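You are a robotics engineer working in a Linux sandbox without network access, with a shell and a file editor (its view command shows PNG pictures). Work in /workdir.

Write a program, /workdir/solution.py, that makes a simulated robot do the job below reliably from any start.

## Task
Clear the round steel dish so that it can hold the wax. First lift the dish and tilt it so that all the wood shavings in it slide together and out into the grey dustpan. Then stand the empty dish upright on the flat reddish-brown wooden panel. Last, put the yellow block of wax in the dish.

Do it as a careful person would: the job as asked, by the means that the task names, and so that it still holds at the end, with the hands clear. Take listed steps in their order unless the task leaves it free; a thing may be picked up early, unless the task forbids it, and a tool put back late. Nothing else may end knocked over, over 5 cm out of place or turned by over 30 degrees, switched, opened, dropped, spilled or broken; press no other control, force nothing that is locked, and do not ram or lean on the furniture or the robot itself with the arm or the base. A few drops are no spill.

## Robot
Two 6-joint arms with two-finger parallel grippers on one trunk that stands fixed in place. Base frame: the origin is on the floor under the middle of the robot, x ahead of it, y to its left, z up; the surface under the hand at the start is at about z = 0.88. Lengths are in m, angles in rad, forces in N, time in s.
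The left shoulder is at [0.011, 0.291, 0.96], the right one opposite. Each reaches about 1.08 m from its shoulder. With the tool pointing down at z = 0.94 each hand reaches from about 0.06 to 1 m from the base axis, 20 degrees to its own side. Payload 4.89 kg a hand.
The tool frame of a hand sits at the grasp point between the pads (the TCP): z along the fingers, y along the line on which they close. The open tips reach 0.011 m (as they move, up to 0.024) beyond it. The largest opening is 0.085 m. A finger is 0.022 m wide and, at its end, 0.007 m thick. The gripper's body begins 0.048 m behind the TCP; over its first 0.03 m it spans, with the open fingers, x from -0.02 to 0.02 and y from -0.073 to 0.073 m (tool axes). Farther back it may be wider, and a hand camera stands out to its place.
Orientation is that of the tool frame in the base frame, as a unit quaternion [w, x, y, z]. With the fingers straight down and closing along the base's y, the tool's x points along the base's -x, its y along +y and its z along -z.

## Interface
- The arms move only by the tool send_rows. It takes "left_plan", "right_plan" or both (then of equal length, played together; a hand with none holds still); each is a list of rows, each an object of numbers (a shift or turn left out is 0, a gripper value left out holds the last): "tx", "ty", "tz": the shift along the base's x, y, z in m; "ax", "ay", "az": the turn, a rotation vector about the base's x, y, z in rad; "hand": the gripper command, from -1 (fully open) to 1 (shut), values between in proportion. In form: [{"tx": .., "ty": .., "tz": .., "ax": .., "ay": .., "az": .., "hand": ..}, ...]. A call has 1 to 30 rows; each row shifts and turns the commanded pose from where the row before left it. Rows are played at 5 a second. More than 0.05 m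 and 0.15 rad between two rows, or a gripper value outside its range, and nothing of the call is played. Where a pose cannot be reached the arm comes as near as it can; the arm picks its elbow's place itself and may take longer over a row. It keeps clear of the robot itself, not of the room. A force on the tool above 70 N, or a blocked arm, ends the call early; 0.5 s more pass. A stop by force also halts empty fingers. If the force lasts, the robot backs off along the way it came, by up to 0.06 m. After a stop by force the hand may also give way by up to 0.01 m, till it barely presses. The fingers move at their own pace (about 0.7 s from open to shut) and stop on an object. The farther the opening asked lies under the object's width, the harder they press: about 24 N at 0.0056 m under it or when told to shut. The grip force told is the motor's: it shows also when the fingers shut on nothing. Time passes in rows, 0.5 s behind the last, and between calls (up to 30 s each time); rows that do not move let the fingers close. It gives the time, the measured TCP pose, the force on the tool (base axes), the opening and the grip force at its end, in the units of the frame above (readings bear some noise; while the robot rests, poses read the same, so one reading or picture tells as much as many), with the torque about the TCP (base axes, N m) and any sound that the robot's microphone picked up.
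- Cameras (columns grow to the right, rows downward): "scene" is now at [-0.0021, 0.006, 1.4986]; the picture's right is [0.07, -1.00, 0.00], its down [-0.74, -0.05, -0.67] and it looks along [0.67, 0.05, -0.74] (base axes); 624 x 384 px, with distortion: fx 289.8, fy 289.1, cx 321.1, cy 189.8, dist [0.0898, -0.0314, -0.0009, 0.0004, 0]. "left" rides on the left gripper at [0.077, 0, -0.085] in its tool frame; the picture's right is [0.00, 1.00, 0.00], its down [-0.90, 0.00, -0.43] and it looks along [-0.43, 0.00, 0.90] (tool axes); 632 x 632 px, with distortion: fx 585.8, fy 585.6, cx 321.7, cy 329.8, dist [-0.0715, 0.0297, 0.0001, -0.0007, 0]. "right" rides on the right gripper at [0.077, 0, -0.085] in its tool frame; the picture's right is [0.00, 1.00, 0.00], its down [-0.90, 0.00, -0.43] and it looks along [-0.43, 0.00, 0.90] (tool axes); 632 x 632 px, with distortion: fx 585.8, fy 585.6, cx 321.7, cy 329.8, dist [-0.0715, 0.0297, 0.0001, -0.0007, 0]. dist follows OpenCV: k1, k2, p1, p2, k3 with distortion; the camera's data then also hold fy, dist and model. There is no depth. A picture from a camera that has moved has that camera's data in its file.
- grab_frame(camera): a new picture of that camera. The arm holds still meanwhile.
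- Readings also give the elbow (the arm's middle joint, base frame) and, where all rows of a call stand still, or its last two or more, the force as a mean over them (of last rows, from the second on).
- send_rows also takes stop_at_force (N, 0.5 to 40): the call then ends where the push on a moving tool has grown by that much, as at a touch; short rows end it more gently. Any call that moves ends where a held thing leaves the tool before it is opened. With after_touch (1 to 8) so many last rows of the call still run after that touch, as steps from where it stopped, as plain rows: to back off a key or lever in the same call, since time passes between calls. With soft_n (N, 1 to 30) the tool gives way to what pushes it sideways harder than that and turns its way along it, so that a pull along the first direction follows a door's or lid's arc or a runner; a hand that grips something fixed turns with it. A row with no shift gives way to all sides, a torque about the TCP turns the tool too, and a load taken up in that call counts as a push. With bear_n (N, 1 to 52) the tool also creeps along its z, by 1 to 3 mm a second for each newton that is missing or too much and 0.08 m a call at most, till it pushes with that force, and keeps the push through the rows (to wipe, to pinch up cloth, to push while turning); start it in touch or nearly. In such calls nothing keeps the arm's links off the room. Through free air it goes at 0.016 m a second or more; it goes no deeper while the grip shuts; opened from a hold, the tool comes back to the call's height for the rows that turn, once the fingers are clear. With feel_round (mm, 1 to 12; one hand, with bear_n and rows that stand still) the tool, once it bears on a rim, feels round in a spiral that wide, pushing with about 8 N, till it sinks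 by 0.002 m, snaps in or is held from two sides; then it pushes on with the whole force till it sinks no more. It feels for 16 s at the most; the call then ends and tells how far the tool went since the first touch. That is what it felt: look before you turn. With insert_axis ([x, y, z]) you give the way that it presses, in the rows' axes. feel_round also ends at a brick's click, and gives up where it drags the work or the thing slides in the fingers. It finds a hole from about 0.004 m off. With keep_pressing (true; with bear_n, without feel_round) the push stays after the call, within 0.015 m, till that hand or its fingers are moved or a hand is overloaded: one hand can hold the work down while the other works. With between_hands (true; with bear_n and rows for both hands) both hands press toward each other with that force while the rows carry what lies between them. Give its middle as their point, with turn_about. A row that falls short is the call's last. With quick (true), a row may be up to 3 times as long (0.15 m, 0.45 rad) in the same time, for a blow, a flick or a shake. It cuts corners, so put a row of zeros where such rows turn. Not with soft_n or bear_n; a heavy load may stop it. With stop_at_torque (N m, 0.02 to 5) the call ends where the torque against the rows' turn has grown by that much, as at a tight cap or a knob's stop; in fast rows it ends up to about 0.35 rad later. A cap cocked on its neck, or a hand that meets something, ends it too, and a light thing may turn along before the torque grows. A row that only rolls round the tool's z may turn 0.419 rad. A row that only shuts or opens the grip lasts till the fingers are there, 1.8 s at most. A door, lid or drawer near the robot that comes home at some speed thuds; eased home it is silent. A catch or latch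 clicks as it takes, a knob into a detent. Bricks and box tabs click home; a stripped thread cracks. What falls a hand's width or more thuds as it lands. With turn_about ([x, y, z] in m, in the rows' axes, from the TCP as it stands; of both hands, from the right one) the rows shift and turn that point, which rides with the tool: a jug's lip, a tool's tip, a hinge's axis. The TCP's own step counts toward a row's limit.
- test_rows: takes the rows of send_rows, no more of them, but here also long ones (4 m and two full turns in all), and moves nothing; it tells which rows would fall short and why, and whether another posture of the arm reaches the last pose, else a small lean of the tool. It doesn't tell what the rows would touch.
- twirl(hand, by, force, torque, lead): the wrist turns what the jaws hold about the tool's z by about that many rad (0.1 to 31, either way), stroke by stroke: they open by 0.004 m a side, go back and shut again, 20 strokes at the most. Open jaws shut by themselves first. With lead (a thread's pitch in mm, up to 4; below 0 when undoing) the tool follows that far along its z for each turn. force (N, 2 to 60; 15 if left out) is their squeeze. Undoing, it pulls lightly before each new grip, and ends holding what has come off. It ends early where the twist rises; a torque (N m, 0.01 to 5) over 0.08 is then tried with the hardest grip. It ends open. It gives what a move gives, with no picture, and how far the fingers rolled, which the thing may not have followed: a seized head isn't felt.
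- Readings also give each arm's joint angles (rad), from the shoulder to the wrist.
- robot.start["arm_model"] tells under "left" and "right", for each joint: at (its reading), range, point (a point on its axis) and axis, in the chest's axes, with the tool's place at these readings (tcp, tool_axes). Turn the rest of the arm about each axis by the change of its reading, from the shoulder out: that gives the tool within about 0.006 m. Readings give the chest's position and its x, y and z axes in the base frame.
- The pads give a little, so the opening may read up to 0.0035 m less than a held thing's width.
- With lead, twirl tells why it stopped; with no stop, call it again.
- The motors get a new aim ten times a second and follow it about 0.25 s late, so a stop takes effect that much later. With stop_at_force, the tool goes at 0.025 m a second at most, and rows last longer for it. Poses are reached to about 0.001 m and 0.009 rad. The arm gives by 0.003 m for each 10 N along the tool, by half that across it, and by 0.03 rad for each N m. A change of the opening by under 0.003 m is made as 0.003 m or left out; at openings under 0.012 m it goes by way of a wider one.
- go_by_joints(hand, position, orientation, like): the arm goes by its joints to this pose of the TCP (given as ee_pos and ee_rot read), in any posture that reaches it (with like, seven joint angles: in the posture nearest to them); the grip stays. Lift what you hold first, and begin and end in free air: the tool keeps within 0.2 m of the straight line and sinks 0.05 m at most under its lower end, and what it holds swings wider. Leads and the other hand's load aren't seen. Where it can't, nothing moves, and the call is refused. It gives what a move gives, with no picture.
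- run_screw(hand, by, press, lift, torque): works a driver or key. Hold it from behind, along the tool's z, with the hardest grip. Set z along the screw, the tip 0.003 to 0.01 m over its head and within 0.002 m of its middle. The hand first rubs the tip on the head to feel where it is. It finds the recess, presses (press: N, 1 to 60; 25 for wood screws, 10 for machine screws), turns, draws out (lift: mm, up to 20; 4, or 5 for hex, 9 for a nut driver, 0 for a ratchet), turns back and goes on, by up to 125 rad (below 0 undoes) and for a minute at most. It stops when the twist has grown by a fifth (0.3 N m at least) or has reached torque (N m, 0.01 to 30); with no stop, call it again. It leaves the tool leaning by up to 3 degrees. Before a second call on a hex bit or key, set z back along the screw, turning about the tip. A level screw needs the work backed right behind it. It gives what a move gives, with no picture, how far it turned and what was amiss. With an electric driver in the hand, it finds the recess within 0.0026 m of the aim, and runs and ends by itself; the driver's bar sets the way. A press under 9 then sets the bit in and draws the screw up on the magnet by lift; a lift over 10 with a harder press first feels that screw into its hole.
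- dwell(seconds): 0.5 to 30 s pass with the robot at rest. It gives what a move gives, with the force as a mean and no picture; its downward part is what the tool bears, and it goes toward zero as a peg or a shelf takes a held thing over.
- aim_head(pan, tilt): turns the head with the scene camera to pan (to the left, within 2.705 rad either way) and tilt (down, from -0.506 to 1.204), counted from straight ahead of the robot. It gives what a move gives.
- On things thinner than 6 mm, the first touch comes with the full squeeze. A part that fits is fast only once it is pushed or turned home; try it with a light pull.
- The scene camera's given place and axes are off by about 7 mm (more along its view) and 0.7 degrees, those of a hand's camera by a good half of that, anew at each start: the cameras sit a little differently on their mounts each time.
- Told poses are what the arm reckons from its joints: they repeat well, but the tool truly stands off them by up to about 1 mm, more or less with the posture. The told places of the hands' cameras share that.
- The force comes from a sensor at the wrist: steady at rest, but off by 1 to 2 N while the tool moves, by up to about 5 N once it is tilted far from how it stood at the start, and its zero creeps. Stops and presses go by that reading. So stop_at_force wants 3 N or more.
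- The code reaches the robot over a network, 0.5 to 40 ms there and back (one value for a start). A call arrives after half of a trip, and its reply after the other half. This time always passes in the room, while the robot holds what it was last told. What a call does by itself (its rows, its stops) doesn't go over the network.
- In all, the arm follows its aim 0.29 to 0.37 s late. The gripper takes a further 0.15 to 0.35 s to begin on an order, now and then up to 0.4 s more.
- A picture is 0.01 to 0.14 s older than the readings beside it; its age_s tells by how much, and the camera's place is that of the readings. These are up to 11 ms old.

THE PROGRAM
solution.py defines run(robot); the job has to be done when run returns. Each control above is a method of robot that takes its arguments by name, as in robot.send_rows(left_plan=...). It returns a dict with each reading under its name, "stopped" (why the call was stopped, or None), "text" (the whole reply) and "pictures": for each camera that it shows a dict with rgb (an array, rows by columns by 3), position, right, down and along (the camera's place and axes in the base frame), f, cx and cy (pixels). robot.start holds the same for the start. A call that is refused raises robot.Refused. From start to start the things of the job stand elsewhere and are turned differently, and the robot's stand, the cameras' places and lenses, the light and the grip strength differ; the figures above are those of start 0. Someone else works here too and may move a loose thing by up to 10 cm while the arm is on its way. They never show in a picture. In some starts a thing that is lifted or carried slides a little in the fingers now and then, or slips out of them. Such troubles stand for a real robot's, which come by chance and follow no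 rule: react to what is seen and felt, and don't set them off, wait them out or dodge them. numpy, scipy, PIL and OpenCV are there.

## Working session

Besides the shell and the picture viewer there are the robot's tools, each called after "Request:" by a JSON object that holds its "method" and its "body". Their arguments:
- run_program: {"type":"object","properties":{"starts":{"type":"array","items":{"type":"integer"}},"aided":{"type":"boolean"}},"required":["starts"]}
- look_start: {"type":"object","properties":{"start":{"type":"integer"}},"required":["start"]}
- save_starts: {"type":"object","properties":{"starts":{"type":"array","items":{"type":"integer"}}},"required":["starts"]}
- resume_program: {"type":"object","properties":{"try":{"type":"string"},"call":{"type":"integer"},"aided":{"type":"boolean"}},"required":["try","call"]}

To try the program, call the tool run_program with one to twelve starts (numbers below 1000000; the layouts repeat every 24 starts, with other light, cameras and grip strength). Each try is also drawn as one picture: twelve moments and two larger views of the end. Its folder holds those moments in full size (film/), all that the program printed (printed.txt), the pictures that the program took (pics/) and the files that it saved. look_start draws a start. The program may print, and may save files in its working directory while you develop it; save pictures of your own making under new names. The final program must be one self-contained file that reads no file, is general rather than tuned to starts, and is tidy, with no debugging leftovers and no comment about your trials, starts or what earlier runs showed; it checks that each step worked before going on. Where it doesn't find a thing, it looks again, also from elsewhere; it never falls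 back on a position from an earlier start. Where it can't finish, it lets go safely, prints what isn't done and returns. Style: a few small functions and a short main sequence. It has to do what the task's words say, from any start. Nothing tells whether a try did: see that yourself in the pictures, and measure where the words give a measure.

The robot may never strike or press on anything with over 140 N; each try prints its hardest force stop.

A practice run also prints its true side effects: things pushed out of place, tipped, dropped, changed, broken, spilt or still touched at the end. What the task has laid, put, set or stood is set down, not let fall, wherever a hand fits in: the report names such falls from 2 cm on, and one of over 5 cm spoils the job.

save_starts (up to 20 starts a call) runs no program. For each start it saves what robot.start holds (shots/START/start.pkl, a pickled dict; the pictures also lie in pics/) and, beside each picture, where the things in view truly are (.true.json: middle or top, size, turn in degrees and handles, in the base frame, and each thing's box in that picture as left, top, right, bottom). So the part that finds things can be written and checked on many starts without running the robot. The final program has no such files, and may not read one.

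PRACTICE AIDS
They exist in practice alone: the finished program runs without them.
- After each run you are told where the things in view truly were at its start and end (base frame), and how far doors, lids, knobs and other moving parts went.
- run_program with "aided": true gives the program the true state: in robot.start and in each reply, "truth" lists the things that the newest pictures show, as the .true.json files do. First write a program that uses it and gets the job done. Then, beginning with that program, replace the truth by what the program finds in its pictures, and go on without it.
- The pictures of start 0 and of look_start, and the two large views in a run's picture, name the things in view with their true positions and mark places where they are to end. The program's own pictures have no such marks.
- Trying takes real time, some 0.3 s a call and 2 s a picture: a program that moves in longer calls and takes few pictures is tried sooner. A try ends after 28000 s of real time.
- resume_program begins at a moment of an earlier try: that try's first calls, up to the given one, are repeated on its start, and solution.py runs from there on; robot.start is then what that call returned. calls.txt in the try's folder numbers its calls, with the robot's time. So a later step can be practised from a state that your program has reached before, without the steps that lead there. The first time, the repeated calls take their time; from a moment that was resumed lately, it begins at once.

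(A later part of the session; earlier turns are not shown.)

View /workdir/m0.png

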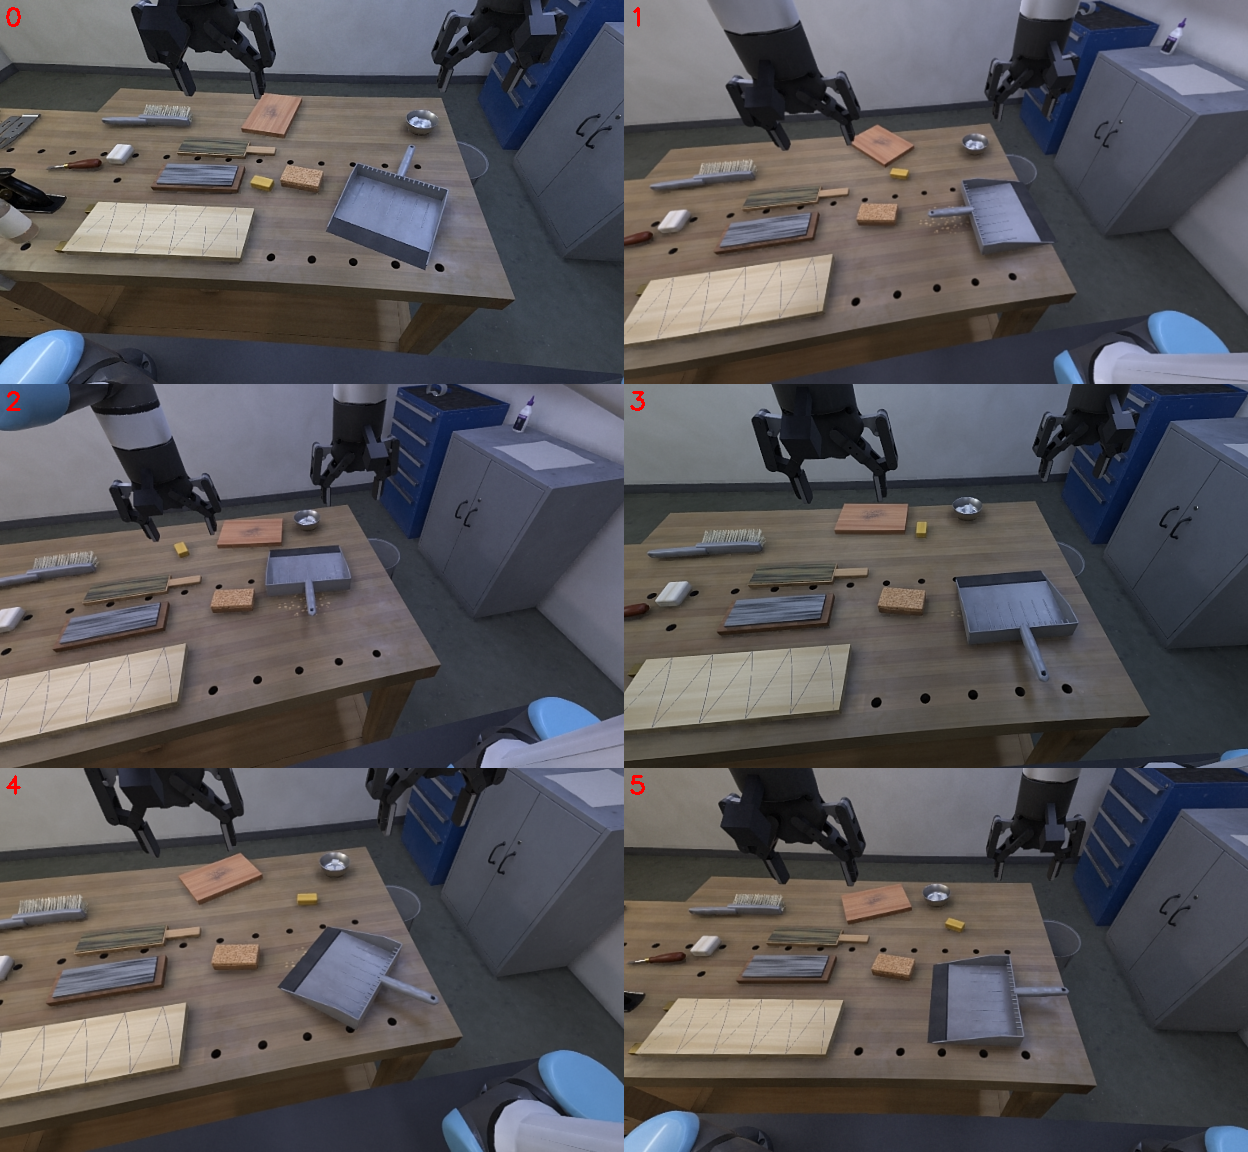

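View /workdir/m1.png

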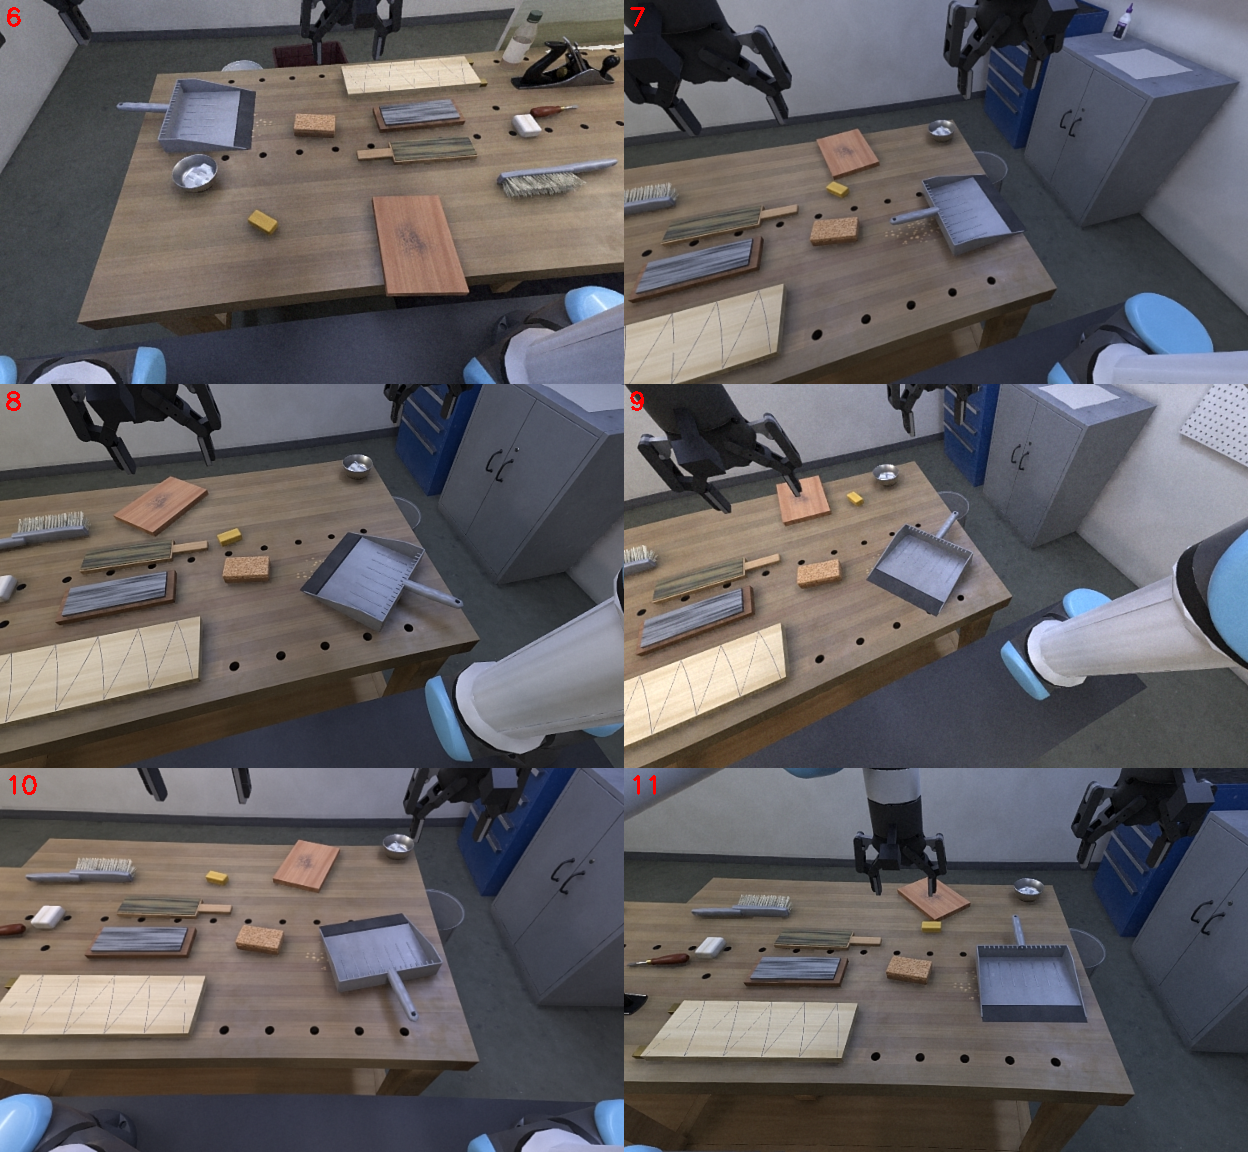

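View /workdir/m2.png

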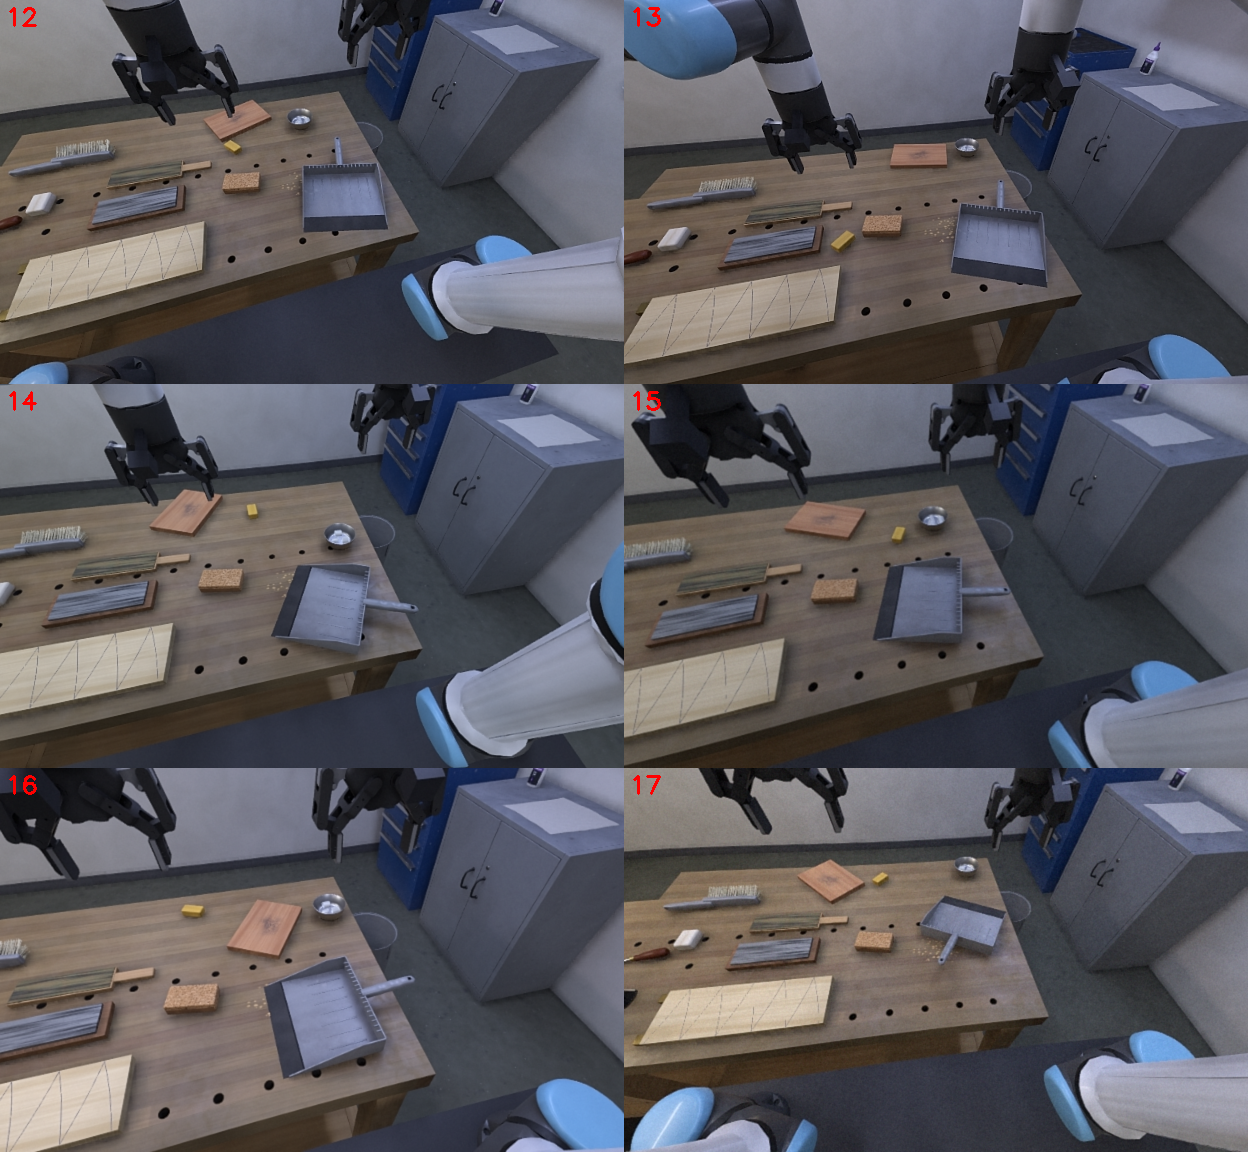

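View /workdir/m3.png

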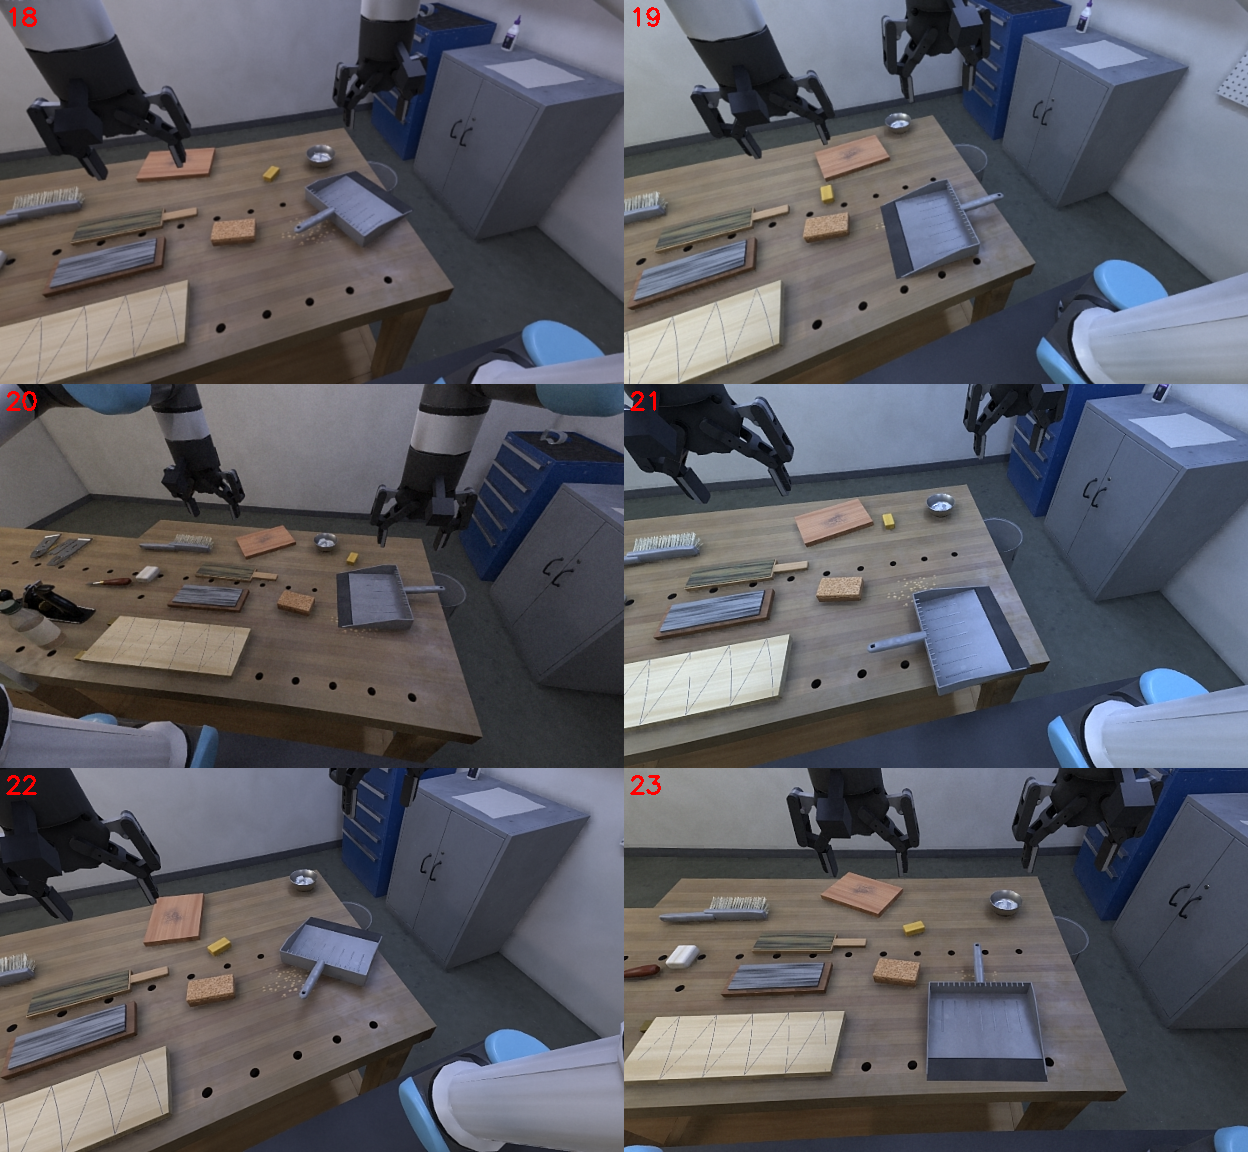

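```bash
cd /workdir; cat > lib0.py <<'E'
import numpy as np, cv2, pickle
from scipy.spatial.transform import Rotation as Rot
def quat2R(q): return Rot.from_quat([q[1],q[2],q[3],q[0]]).as_matrix()
def R2quat(R):
    q=Rot.from_matrix(R).as_quat(); return [float(q[3]),float(q[0]),float(q[1]),float(q[2])]
DOWN=np.diag([-1.,1.,-1.])
def rv(v): return Rot.from_rotvec(v).as_matrix()
class Arm:
    def __init__(s,robot,side):
        s.r=robot; s.side=side; s.take(robot.start)
    def take(s,rep):
        s.rep=rep; s.p=np.array(rep[s.side+'_ee_pos']); s.R=quat2R(rep[s.side+'_ee_rot']); return rep
    def rows(s,p,R,step=0.04,turn=0.12,p0=None,R0=None):
        p0=s.p if p0 is None else p0; R0=s.R if R0 is None else R0
        d=np.array(p)-p0; w=Rot.from_matrix(R@R0.T).as_rotvec()
        n=int(max(1,np.ceil(np.linalg.norm(d)/step),np.ceil(np.linalg.norm(w)/turn)))
        return [dict(zip(['tx','ty','tz','ax','ay','az'],map(float,np.r_[d,w]/n))) for _ in range(n)]
    def send(s,rows,**k):
        for i in range(0,len(rows),30):
            rep=s.take(s.r.send_rows(**{s.side+'_plan':rows[i:i+30]},**k))
            if rep['stopped']: print('STOP',rep['stopped']); break
        return rep
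    def go(s,p,R=None,step=0.04,turn=0.12,**k):
        R=s.R if R is None else R
        rep=s.send(s.rows(p,R,step,turn),**k)
        print(s.side,'go',np.round(p,3),'err',np.round(s.p-p,4),np.round(Rot.from_matrix(R@s.R.T).as_rotvec(),3),'F',rep[s.side+'_force'],'w',rep[s.side+'_width'],'q',rep[s.side+'_joint angles'])
        return rep
    def grip(s,w):
        return s.send([{'hand':float(np.clip(1-2*w/0.085,-1,1))}])
def truth(rep,name): return [t for t in rep['truth'] if t['name']==name]
E
cat > body.py <<'E'
def run(robot):
    print({k:v for k,v in robot.start.items() if k not in('pictures','arm_model','text')})
    a=Arm(robot,'right')
    d=np.array(truth(robot.start,'steel oil dish')[0]['centre'])
    rep=a.go([d[0]-0.03,d[1],1.05],DOWN)
    print(rep.keys(), rep['text'], rep['pictures'].keys())
    f=robot.grab_frame(camera='right'); print(f.keys(), f['text'])
    a.go([d[0]-0.03,d[1],1.0],rv([0,0.44,0])@DOWN)
    robot.grab_frame(camera='right')
    a.go([d[0]-0.06,d[1],0.98],rv([0,-0.3,0])@DOWN)
    robot.grab_frame(camera='right')
    a.go([d[0]-0.06,d[1],1.1],DOWN)
    R=rv([0,-1.3,0])@rv([0,0,np.pi/2])@DOWN
    t=robot.test_rows(right_plan=a.rows([d[0]-0.08,d[1]-0.03,1.1],R)); print(t)
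    a.go([d[0]-0.08,d[1]-0.03,1.1],R)
    a.go([d[0]-0.08,d[1]-0.03,0.98],R)
    robot.grab_frame(camera='right')
    robot.grab_frame(camera='scene')
E
cat lib0.py body.py > solution.py
```

```text
(no output)
```

Request:
{"method": "run_program", "body": {"starts": [15], "aided": true}}

```text
start 15: the program ran to its end; ended at 13 s after 12 calls; force stops 0; side effects: dustpan is still touched; picture: runs/003_start15/film.png
truly, at the start (base frame, m): steel oil dish middle [0.741, -0.16, 0.9], turned 176.0 degrees; dustpan middle [0.416, -0.121, 0.912], turned 74.0 degrees; wood shaving middle [0.725, -0.153, 0.896], turned 177.0 degrees; wood shaving middle [0.755, -0.158, 0.893], turned 178.0 degrees; wood shaving middle [0.739, -0.187, 0.895], turned 176.0 degrees; cherry panel middle [0.837, 0.192, 0.889], turned -25.0 degrees; beeswax block middle [0.702, -0.036, 0.891], turned 157.0 degrees; sanding block middle [0.51, 0.16, 0.895], turned -100.0 degrees
truly, at the end (base frame, m): steel oil dish middle [0.741, -0.16, 0.9], turned 176.0 degrees; dustpan middle [0.421, -0.114, 0.914], turned 72.0 degrees; wood shaving middle [0.725, -0.153, 0.896], turned 177.0 degrees; wood shaving middle [0.755, -0.158, 0.893], turned 178.0 degrees; wood shaving middle [0.739, -0.187, 0.895], turned 176.0 degrees; cherry panel middle [0.837, 0.192, 0.889], turned -25.0 degrees; beeswax block middle [0.702, -0.036, 0.891], turned 157.0 degrees; sanding block middle [0.51, 0.16, 0.895], turned -100.0 degrees
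e tool's z of: [2.793, -3.142]
chest position: [0.0001, 0.0001, 0.9599]
chest axes: [[1.0, 0.0001, -0.0001], [-0.0001, 1.0, 0.0], [0.0001, 0.0, 1.0]]
head pan, tilt: [-0.241, 0.862] dict_keys([])
dict_keys(['stopped', 'text', 'taken', 'truth', 'pictures']) taken
right go [ 0.711 -0.16   1.   ] err [-0.0007  0.      0.0003] [-0.002  0.007  0.   ] F [0.3, 0.0, 0.8] w 0.0851 q [0.164, 0.787, 0.0, 0.782, 1.14, 1.501, 0.148]
right go [ 0.681 -0.16   0.98 ] err [-0.0004 -0.0003 -0.0002] [ 0.004 -0.007  0.003] F [0.5, -0.2, -0.2] w 0.0851 q [0.22, 0.354, 0.0, 1.681, 2.321, 1.637, 0.213]
right go [ 0.681 -0.16   1.1  ] err [ 0.0004  0.0003 -0.0003] [-0.004  0.006  0.004] F [0.5, 0.6, -0.3] w 0.0851 q [0.195, 0.403, 0.0, 1.192, 1.6, 1.569, 0.199]
{'stopped': None, 'text': 'every row is in reach', 'every row is in reach': '', 'truth': [{'name': 'steel oil dish', 'centre': [0.741, -0.16, 0.9], 'size': [0.1, 0.098, 0.041], 'yaw': 176.0, 'tilt': 0, 'foot_top_z': [0.88, 0.921]}, {'name': 'dustpan', 'centre': [0.416, -0.121, 0.912], 'size': [0.343, 0.245, 0.064], 'yaw': 74.0, 'tilt': 0, 'foot_top_z': [0.88, 0.944], 'handles': [[0.384, -0.235, 0.929]]}, {'name': 'wood shaving', 'centre': [0.725, -0.153, 0.896], 'size': [0.021, 0.026, 0.023], 'yaw': 177.0, 'tilt': 18, 'foot_top_z': [0.88, 0.911]}, {'name': 'wood shaving', 'centre': [0.755, -0.158, 0.893], 'size': [0.021, 0.018, 0.019], 'yaw': 178.0, 'tilt': 52, 'foot_top_z': [0.88, 0.907]}, {'name': 'wood shaving', 'centre': [0.739, -0.187, 0.895], 'size': [0.021, 0.02, 0.022], 'yaw': 176.0, 'tilt': 65, 'foot_top_z': [0.881, 0.909]}, {'name': 'cherry panel', 'centre': [0.837, 0.192, 0.889], 'size': [0.15, 0.22, 0.018], 'yaw': -25.0, 'tilt': 0, 'foot_top_z': [0.88, 0.898]}, {'name': 'beeswax block', 'centre': [0.702, -0.036, 0.891], 'size':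 [0.06, 0.032, 0.022], 'yaw': 157.0, 'tilt': 0, 'foot_top_z': [0.88, 0.902]}, {'name': 'sanding block', 'centre': [0.51, 0.16, 0.895], 'size': [0.11, 0.062, 0.03], 'yaw': -100.0, 'tilt': 0, 'foot_top_z': [0.88, 0.91]}], 'pictures': {}}
right go [ 0.661 -0.19   1.1  ] err [ 0.     -0.0006  0.    ] [ 0.011  0.007 -0.   ] F [-1.1, -2.4, -1.4] w 0.0851 q [0.244, 0.311, 0.0, 2.122, 3.732, 1.81, -1.517]
STOP stopped in row 4 (right hand): the arm was blocked (forearm on something outside); the commanded pose is now the measured one
right go [ 0.661 -0.19   0.98 ] err [ 0.     -0.0014  0.0453] [-0.001  0.001  0.001] F [-0.9, -2.4, -1.9] w 0.0851 q [0.241, 0.48, 0.0, 2.161, 3.934, 1.803, -1.506]
```

```bash
cd /workdir; ls runs/003_start15 runs/003_start15/*; head -c 5000 runs/003_start15/printed.txt; cat runs/003_start15/calls.txt
```

```text
runs/003_start15/calls.txt
runs/003_start15/film.png
runs/003_start15/printed.txt
runs/003_start15/solution.py

runs/003_start15:
calls.txt
film
film.png
pics
printed.txt
solution.py

runs/003_start15/film:
00_0s.png
01_0s.png
02_6s.png
03_6s.png
04_6s.png
05_12s.png
06_12s.png
07_13s.png
08_13s.png
09_13s.png
10_13s.png
11_13s.png

runs/003_start15/pics:
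000_left.json
000_left.png
000_right.json
000_right.png
000_scene.json
000_scene.png
002_right.json
002_right.png
004_right.json
004_right.png
007_right.json
007_right.png
013_right.json
013_right.png
014_scene.json
014_scene.png
{'stopped': None, 't': 0.0, 'left_ee_pos': [0.3638, 0.1335, 1.2877], 'left_ee_rot': [0.0, 0.0, 1.0, 0.0], 'left_force': [0.0, 0.0, 0.0], 'left_ft_torque': [0.0, 0.0, 0.0], 'left_width': 0.0851, 'left_grip_force': 0.1, 'left_joint angles': [0.429, -0.157, 0.0, 1.337, 1.178, 1.571, 0.429], 'left_elbow': [-0.0028, 0.4409, 1.3799], 'right_ee_pos': [0.4394, -0.1776, 1.2523], 'right_ee_rot': [0.0, 0.0, 1.0, 0.0], 'right_force': [0.0, 0.0, 0.0], 'right_ft_torque': [0.0, 0.0, 0.0], 'right_width': 0.0851, 'right_grip_force': 0.1, 'right_joint angles': [0.267, -0.108, 0.0, 1.389, 1.283, 1.571, 0.267], 'right_elbow': [0.014, -0.4251, 1.3828], 'chest position': [0.0, 0.0001, 0.9599], 'chest axes': [[1.0, -0.0004, 0.0], [0.0004, 1.0, 0.0], [0.0, 0.0, 1.0]], 'head pan, tilt': [-0.241, 0.862], 'truth': [{'name': 'steel oil dish', 'centre': [0.741, -0.16, 0.9], 'size': [0.1, 0.098, 0.041], 'yaw': 176.0, 'tilt': 0, 'foot_top_z': [0.88, 0.921]}, {'name': 'dustpan', 'centre': [0.416, -0.121, 0.912], 'size': [0.343, 0.245, 0.064], 'yaw': 74.0, 'tilt': 0, 'foot_top_z': [0.88, 0.944], 'handles': [[0.384, -0.235, 0.929]]}, {'name': 'wood shaving', 'centre': [0.725, -0.153, 0.896], 'size': [0.021, 0.026, 0.023], 'yaw': 177.0, 'tilt': 18, 'foot_top_z': [0.88, 0.911]}, {'name': 'wood shaving', 'centre': [0.755, -0.158, 0.893], 'size': [0.021, 0.018, 0.019], 'yaw': 178.0, 'tilt': 52, 'foot_top_z': [0.88, 0.907]}, {'name': 'wood shaving', 'centre': [0.739, -0.187, 0.895], 'size': [0.021, 0.02, 0.022], 'yaw': 176.0, 'tilt': 65, 'foot_top_z': [0.881, 0.909]}, {'name': 'cherry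 panel', 'centre': [0.837, 0.192, 0.889], 'size': [0.15, 0.22, 0.018], 'yaw': -25.0, 'tilt': 0, 'foot_top_z': [0.88, 0.898]}, {'name': 'beeswax block', 'centre': [0.702, -0.036, 0.891], 'size': [0.06, 0.032, 0.022], 'yaw': 157.0, 'tilt': 0, 'foot_top_z': [0.88, 0.902]}, {'name': 'sanding block', 'centre': [0.51, 0.16, 0.895], 'size': [0.11, 0.062, 0.03], 'yaw': -100.0, 'tilt': 0, 'foot_top_z': [0.88, 0.91]}]}
right go [ 0.711 -0.16   1.05 ] err [ 0.0006  0.001  -0.0002] [ 0.    -0.002  0.   ] F [0.0, -0.1, 0.0] w 0.0851 q [0.188, 0.489, 0.0, 1.192, 1.681, 1.571, 0.19]
dict_keys(['stopped', 'text', 't', 'left_ee_pos', 'left_ee_rot', 'left_force', 'left_ft_torque', 'left_width', 'left_grip_force', 'left_joint angles', 'left_elbow', 'right_ee_pos', 'right_ee_rot', 'right_force', 'right_ft_torque', 'right_width', 'right_grip_force', 'right_joint angles', 'right_elbow', "right joints allow a turn about the tool's z of", 'chest position', 'chest axes', 'head pan, tilt', 'truth', 'pictures']) t: 2.6
left_ee_pos: [0.3639, 0.1336, 1.2877]
left_ee_rot: [0.0, 0.0, 1.0, 0.0]
left_force: [-0.3, -0.7, 0.0]
left_ft_torque: [0.11, -0.05, 0.0]
left_width: 0.0851
left_grip_force: 0.1
left_joint angles: [0.429, -0.157, 0.0, 1.335, 1.178, 1.571, 0.429]
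left_elbow: [-0.004, 0.4411, 1.38]
right_ee_pos: [0.7116, -0.159, 1.0498]
right_ee_rot: [-0.001, 0.0, 1.0, 0.0]
right_force: [0.0, -0.1, 0.0]
right_ft_torque: [0.04, -0.02, 0.0]
right_width: 0.0851
right_grip_force: 0.0
right_joint angles: [0.188, 0.489, 0.0, 1.192, 1.681, 1.571, 0.19]
right_elbow: [0.255, -0.3761, 1.3352]
right joints allow a turn about the tool's z of: [2.793, -3.142]
chest position: [0.0001, 0.0001, 0.9599]
chest axes: [[1.0, 0.0001, -0.0001], [-0.0001, 1.0, 0.0], [0.0001, 0.0, 1.0]]
head pan, tilt: [-0.241, 0.862] dict_keys([])
dict_keys(['stopped', 'text', 'taken', 'truth', 'pictures']) taken
right go [ 0.711 -0.16   1.   ] err [-0.0007  0.      0.0003] [-0.002  0.007  0.   ] F [0.3, 0.0, 0.8] w 0.0851 q [0.164, 0.787, 0.0, 0.782, 1.14, 1.501, 0.148]
right go [ 0.681 -0.16   0.98 ] err [-0.0004 -0.0003 -0.0002] [ 0.004 -0.007  0.003] F [0.5, -0.2, -0.2] w 0.0851 q [0.22, 0.354, 0.0, 1.681, 2.321, 1.637, 0.213]
right go [ 0.681 -0.16   1.1  ] err [ 0.0004  0.0003 -0.0003] [-0.004  0.006  0.004] F [0.5, 0.6, -0.3] w 0.0851 q [0.195, 0.403, 0.0, 1.192, 1.6, 1.569, 0.199]
{'stopped': None, 'text': 'every row is in reach', 'every row is in reach': '', 'truth': [{'name': 'steel oil dish', 'centre': [0.741, -0.16, 0.9], 'size': [0.1, 0.098, 0.041], 'yaw': 176.0, 'tilt': 0, 'foot_top_z': [0.88, 0.921]}, {'name': 'dustpan', 'centre': [0.416, -0.121, 0.912], 'size': [0.343, 0.245, 0.064], 'yaw': 74.0, 'tilt': 0, 'foot_top_z': [0.88, 0.944], 'handles': [[0.384, -0.235, 0.929]]}, {'name': 'wood shaving', 'centre': [0.725, -0.153, 0.896], 'size': [0.021, 0.026, 0.023], 'yaw': 177.0, 'tilt': 18, 'foot_top_z': [0.88, 0.911]}, {'name': 'wood shaving', 'centre': [0.755, -0.158, 0.893], 'size': [0.021, 0.018, 0.019], 'yaw': 178.0, 'tilt': 52, 'foot_top_z': [0.88, 0.907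]}, {'name': 'wood shaving', 'centre': [0.739, -0.187, 0.895], 'size': [0.021, 0.02, 0.022], 'yaw': 176.0, 'tilt': 65, 'foot_top_z': [0.881, 0.909]}, {'name': 'cherry panel', 'centre': [0.837, 0.192, 0.889], 'size': [0.15, 0.22, 0.018], 'yaw': -25.0, 'tilt': 0, 'foot_top_z': [0.88, 0.898]}, {'name': 'beeswax block', 'centre': [0.702, -0.036, 0.891], 'size': [0.06, 0.0321 2.6 s send_rows
2 2.6 s grab_frame
3 4.1 s send_rows
4 4.1 s grab_frame
5 6.2 s send_rows
6 6.3 s grab_frame
7 7.8 s send_rows
8 7.8 s test_rows
9 11.9 s send_rows
10 13.3 s send_rows
11 13.4 s grab_frame
12 13.4 s grab_frame
```

View /workdir/runs/003_start15/film.png

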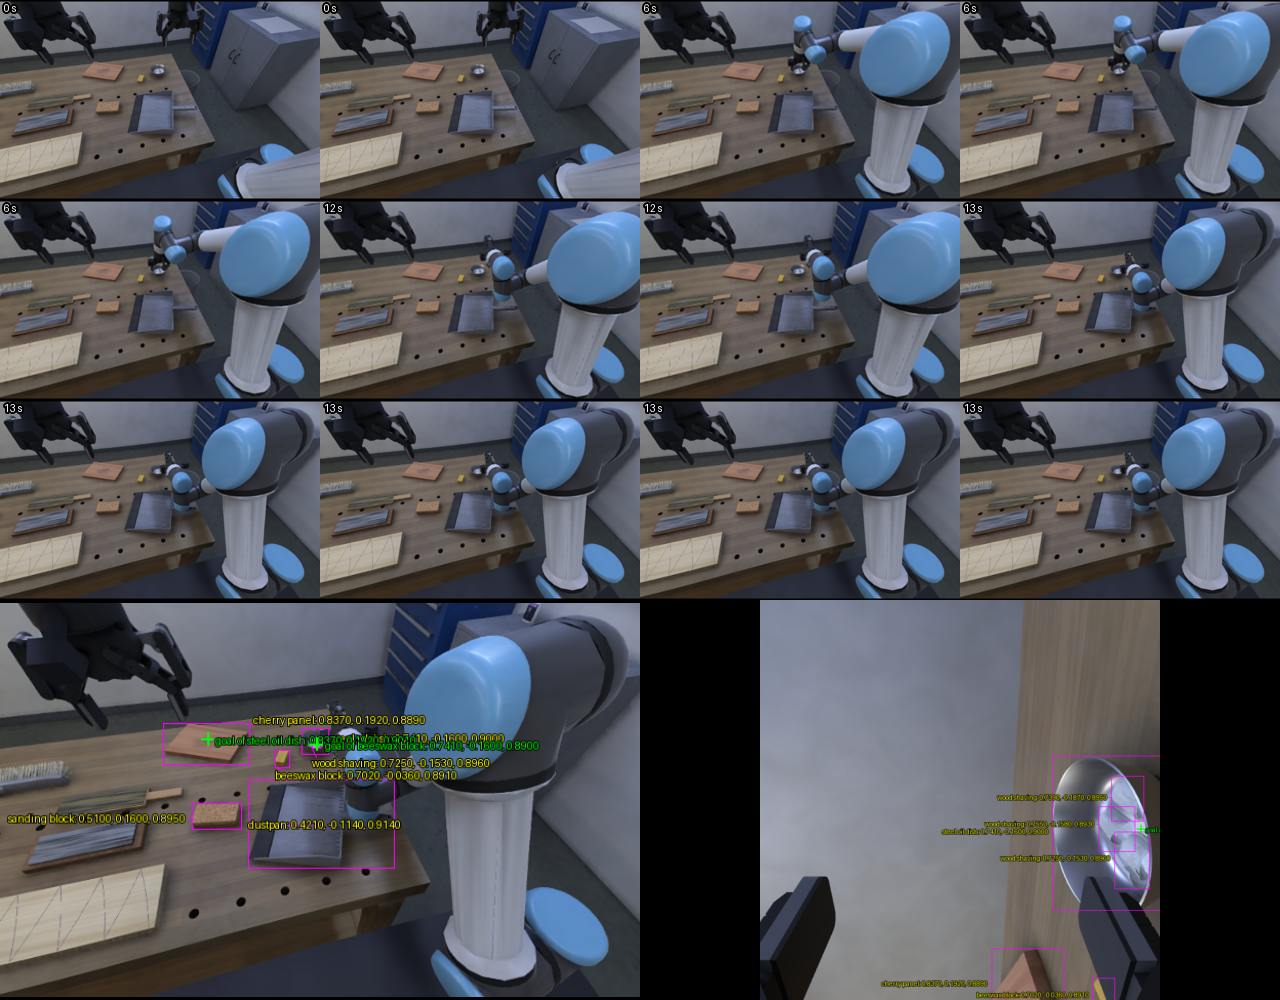

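```bash
cd /workdir; python3 -c "
import cv2,numpy as np
ims=[cv2.imread(f'runs/003_start15/pics/{n}_right.png') for n in ['002','004','007','013']]
cv2.imwrite('v.png',np.vstack([np.hstack(ims[:2]),np.hstack(ims[2:])]))"
```

```text
(no output)
```

View /workdir/v.png

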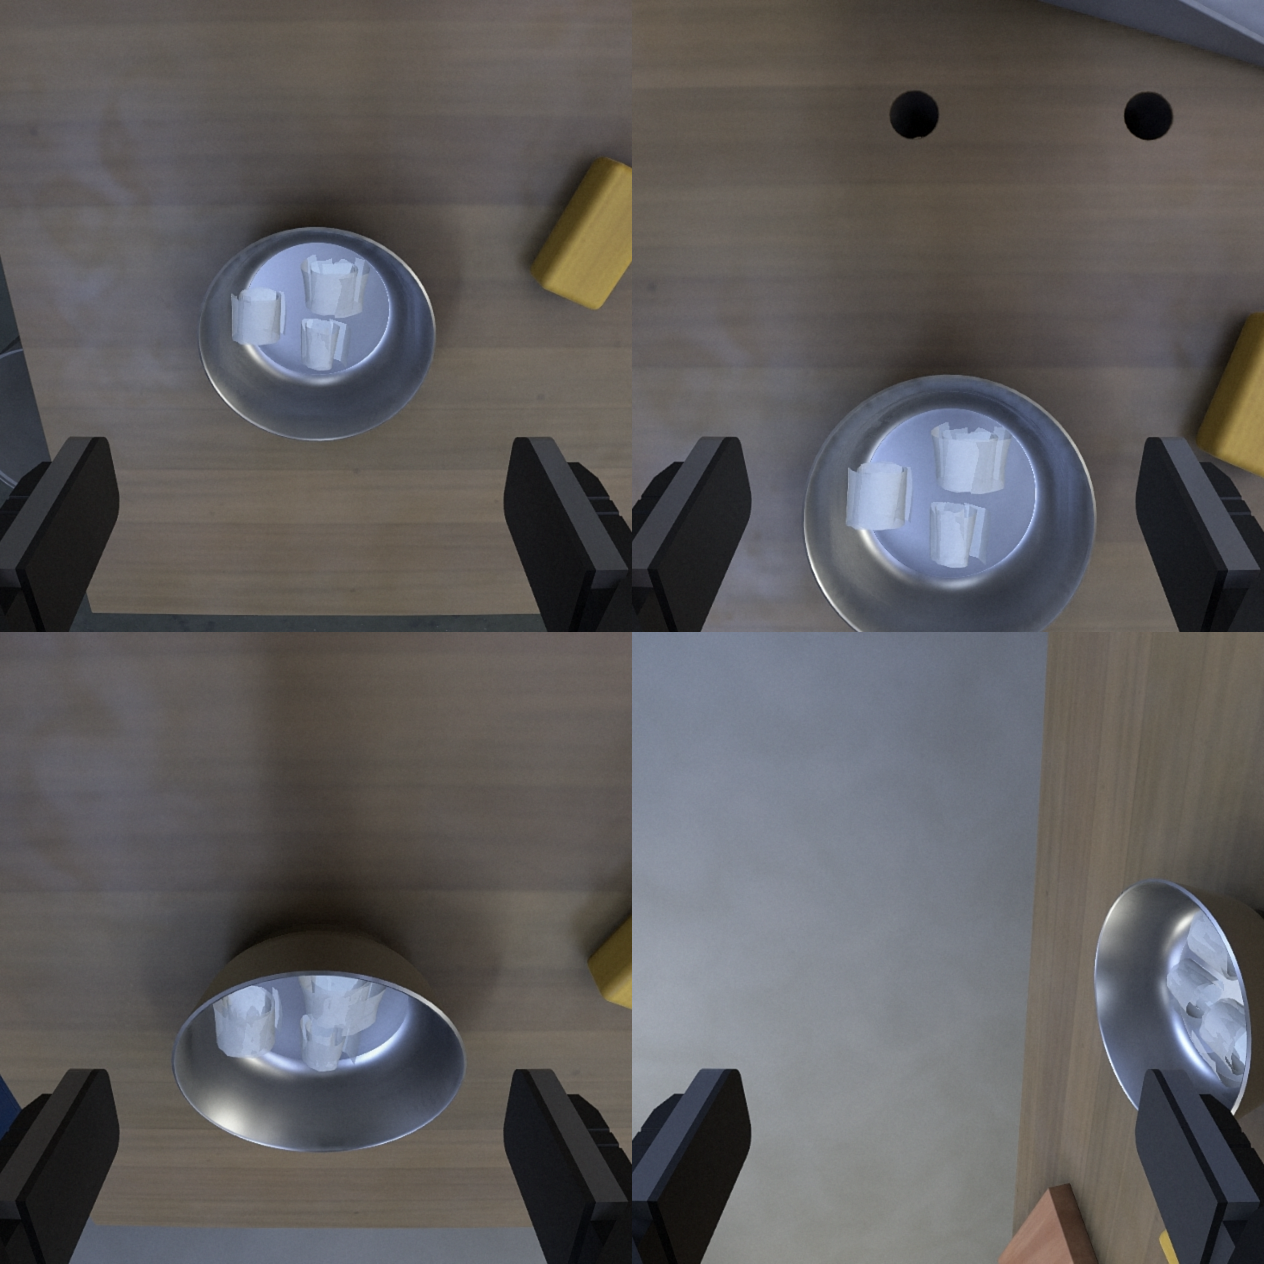

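```bash
cd /workdir; cat > dv.py <<'E'
import cv2,numpy as np,json
def load(path):
    c=json.load(open(path+'.json')); c={k:(np.array(v) if isinstance(v,list) else v) for k,v in c.items()}
    c['rgb']=cv2.imread(path+'.png')[...,::-1].copy(); return c
def proj(c,P):
    R=np.array([c['right'],c['down'],c['along']]); Q=(np.asarray(P,float)-c['position'])@R.T
    x,y=Q[...,0]/Q[...,2],Q[...,1]/Q[...,2]; k1,k2,p1,p2,k3=c['dist']; r=x*x+y*y
    g=1+k1*r+k2*r*r+k3*r**3
    return np.stack([c['f']*(x*g+2*p1*x*y+p2*(r+2*x*x))+c['cx'],c['fy']*(y*g+p1*(r+2*y*y)+2*p2*x*y)+c['cy']],-1)
def circ(x,y,z,r,n=60):
    a=np.linspace(0,2*np.pi,n,endpoint=False); return np.c_[x+r*np.cos(a),y+r*np.sin(a),np.full(n,z)]
def ortho(c,cx,cy,z,half,res):
    n=int(2*half/res); g=(np.arange(n)-n/2+.5)*res
    X,Y=np.meshgrid(cx-g,cy-g,indexing='ij'); uv=proj(c,np.dstack([X,Y,np.full_like(X,z)])).astype(np.float32)
    return cv2.remap(c['rgb'],uv[...,0],uv[...,1],cv2.INTER_LINEAR)
E
python3 -c "
from dv import *
out=[]
for n in ['002','004','007','013']:
    c=load(f'runs/003_start15/pics/{n}_right')
    u=proj(c,[0.741,-0.16,0.905]); x0,y0=int(u[0]-160),int(u[1]-160)
    M=np.float32([[2,0,-2*x0],[0,2,-2*y0]])
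    im=cv2.warpAffine(c['rgb'],M,(640,640),flags=cv2.INTER_CUBIC); im=(255*(im/255.)**0.7).astype(np.uint8)
    for z,r,col in [(0.921,0.05,(255,0,0)),(0.882,0.033,(0,255,0)),(0.89,0.039,(255,255,0))]:
        for p in proj(c,circ(0.741,-0.16,z,r)): cv2.circle(im,(int(2*(p[0]-x0)),int(2*(p[1]-y0))),1,col,-1)
    out.append(im[...,::-1])
cv2.imwrite('v.png',np.vstack([np.hstack(out[:2]),np.hstack(out[2:])]))"
```

```text
(no output)
```

View /workdir/v.png

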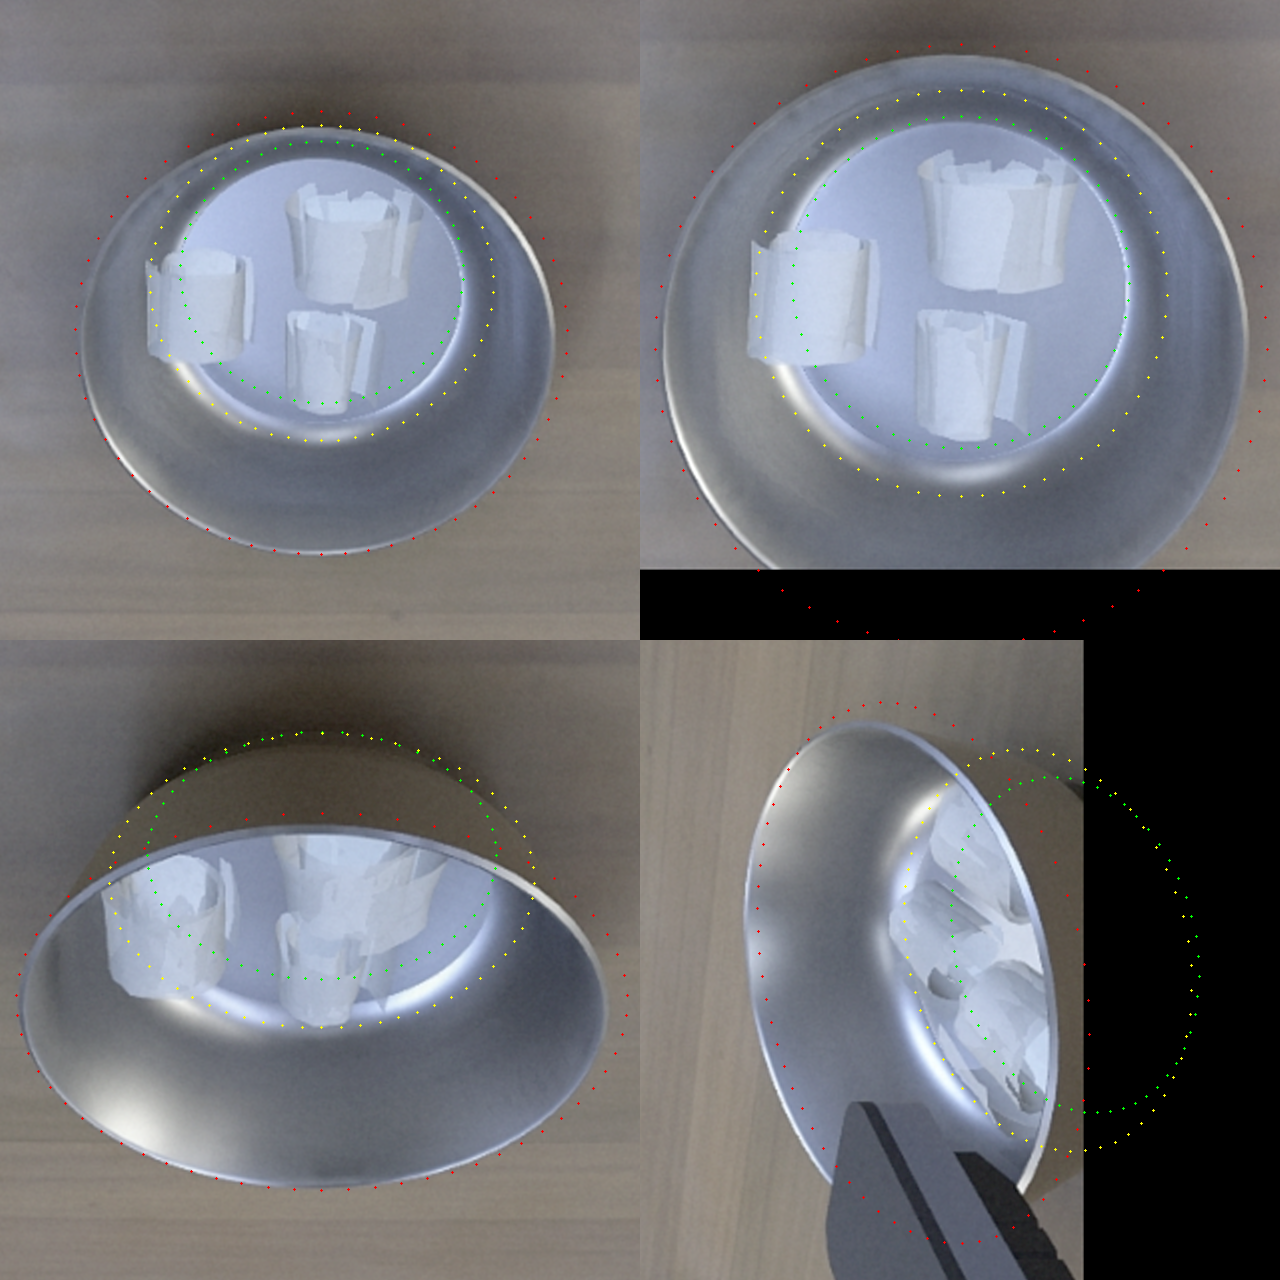

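```bash
cd /workdir; cat > t1.py <<'E'
from dv import *
import pickle
out=[]
for s in [0,1,3,4,9,14]:
    c=pickle.load(open(f'shots/{s}/start.pkl','rb'))['pictures']['right']
    t=[t for t in json.load(open(f'shots/{s}/pics/000_right.true.json'))['things'] if t['name']=='dustpan'][0]
    a=np.radians(t['yaw']); g=(np.arange(420)-210)*0.001
    U,V=np.meshgrid(g,g); X=t['centre'][0]+U*np.cos(a)+V*np.sin(a); Y=t['centre'][1]+U*np.sin(a)-V*np.cos(a)
    uv=proj(c,np.dstack([X,Y,np.full_like(X,0.883)])).astype(np.float32)
    im=cv2.remap(c['rgb'],uv[...,0],uv[...,1],1)[...,::-1].copy()
    for k in range(10,420,50):
        for j in range(10,420,50): cv2.circle(im,(k,j),1,(0,0,255),-1)
    out.append(im)
cv2.imwrite('v.png',np.vstack([np.hstack(out[:3]),np.hstack(out[3:])]))
E
python3 t1.py
```

```text
(no output)
```

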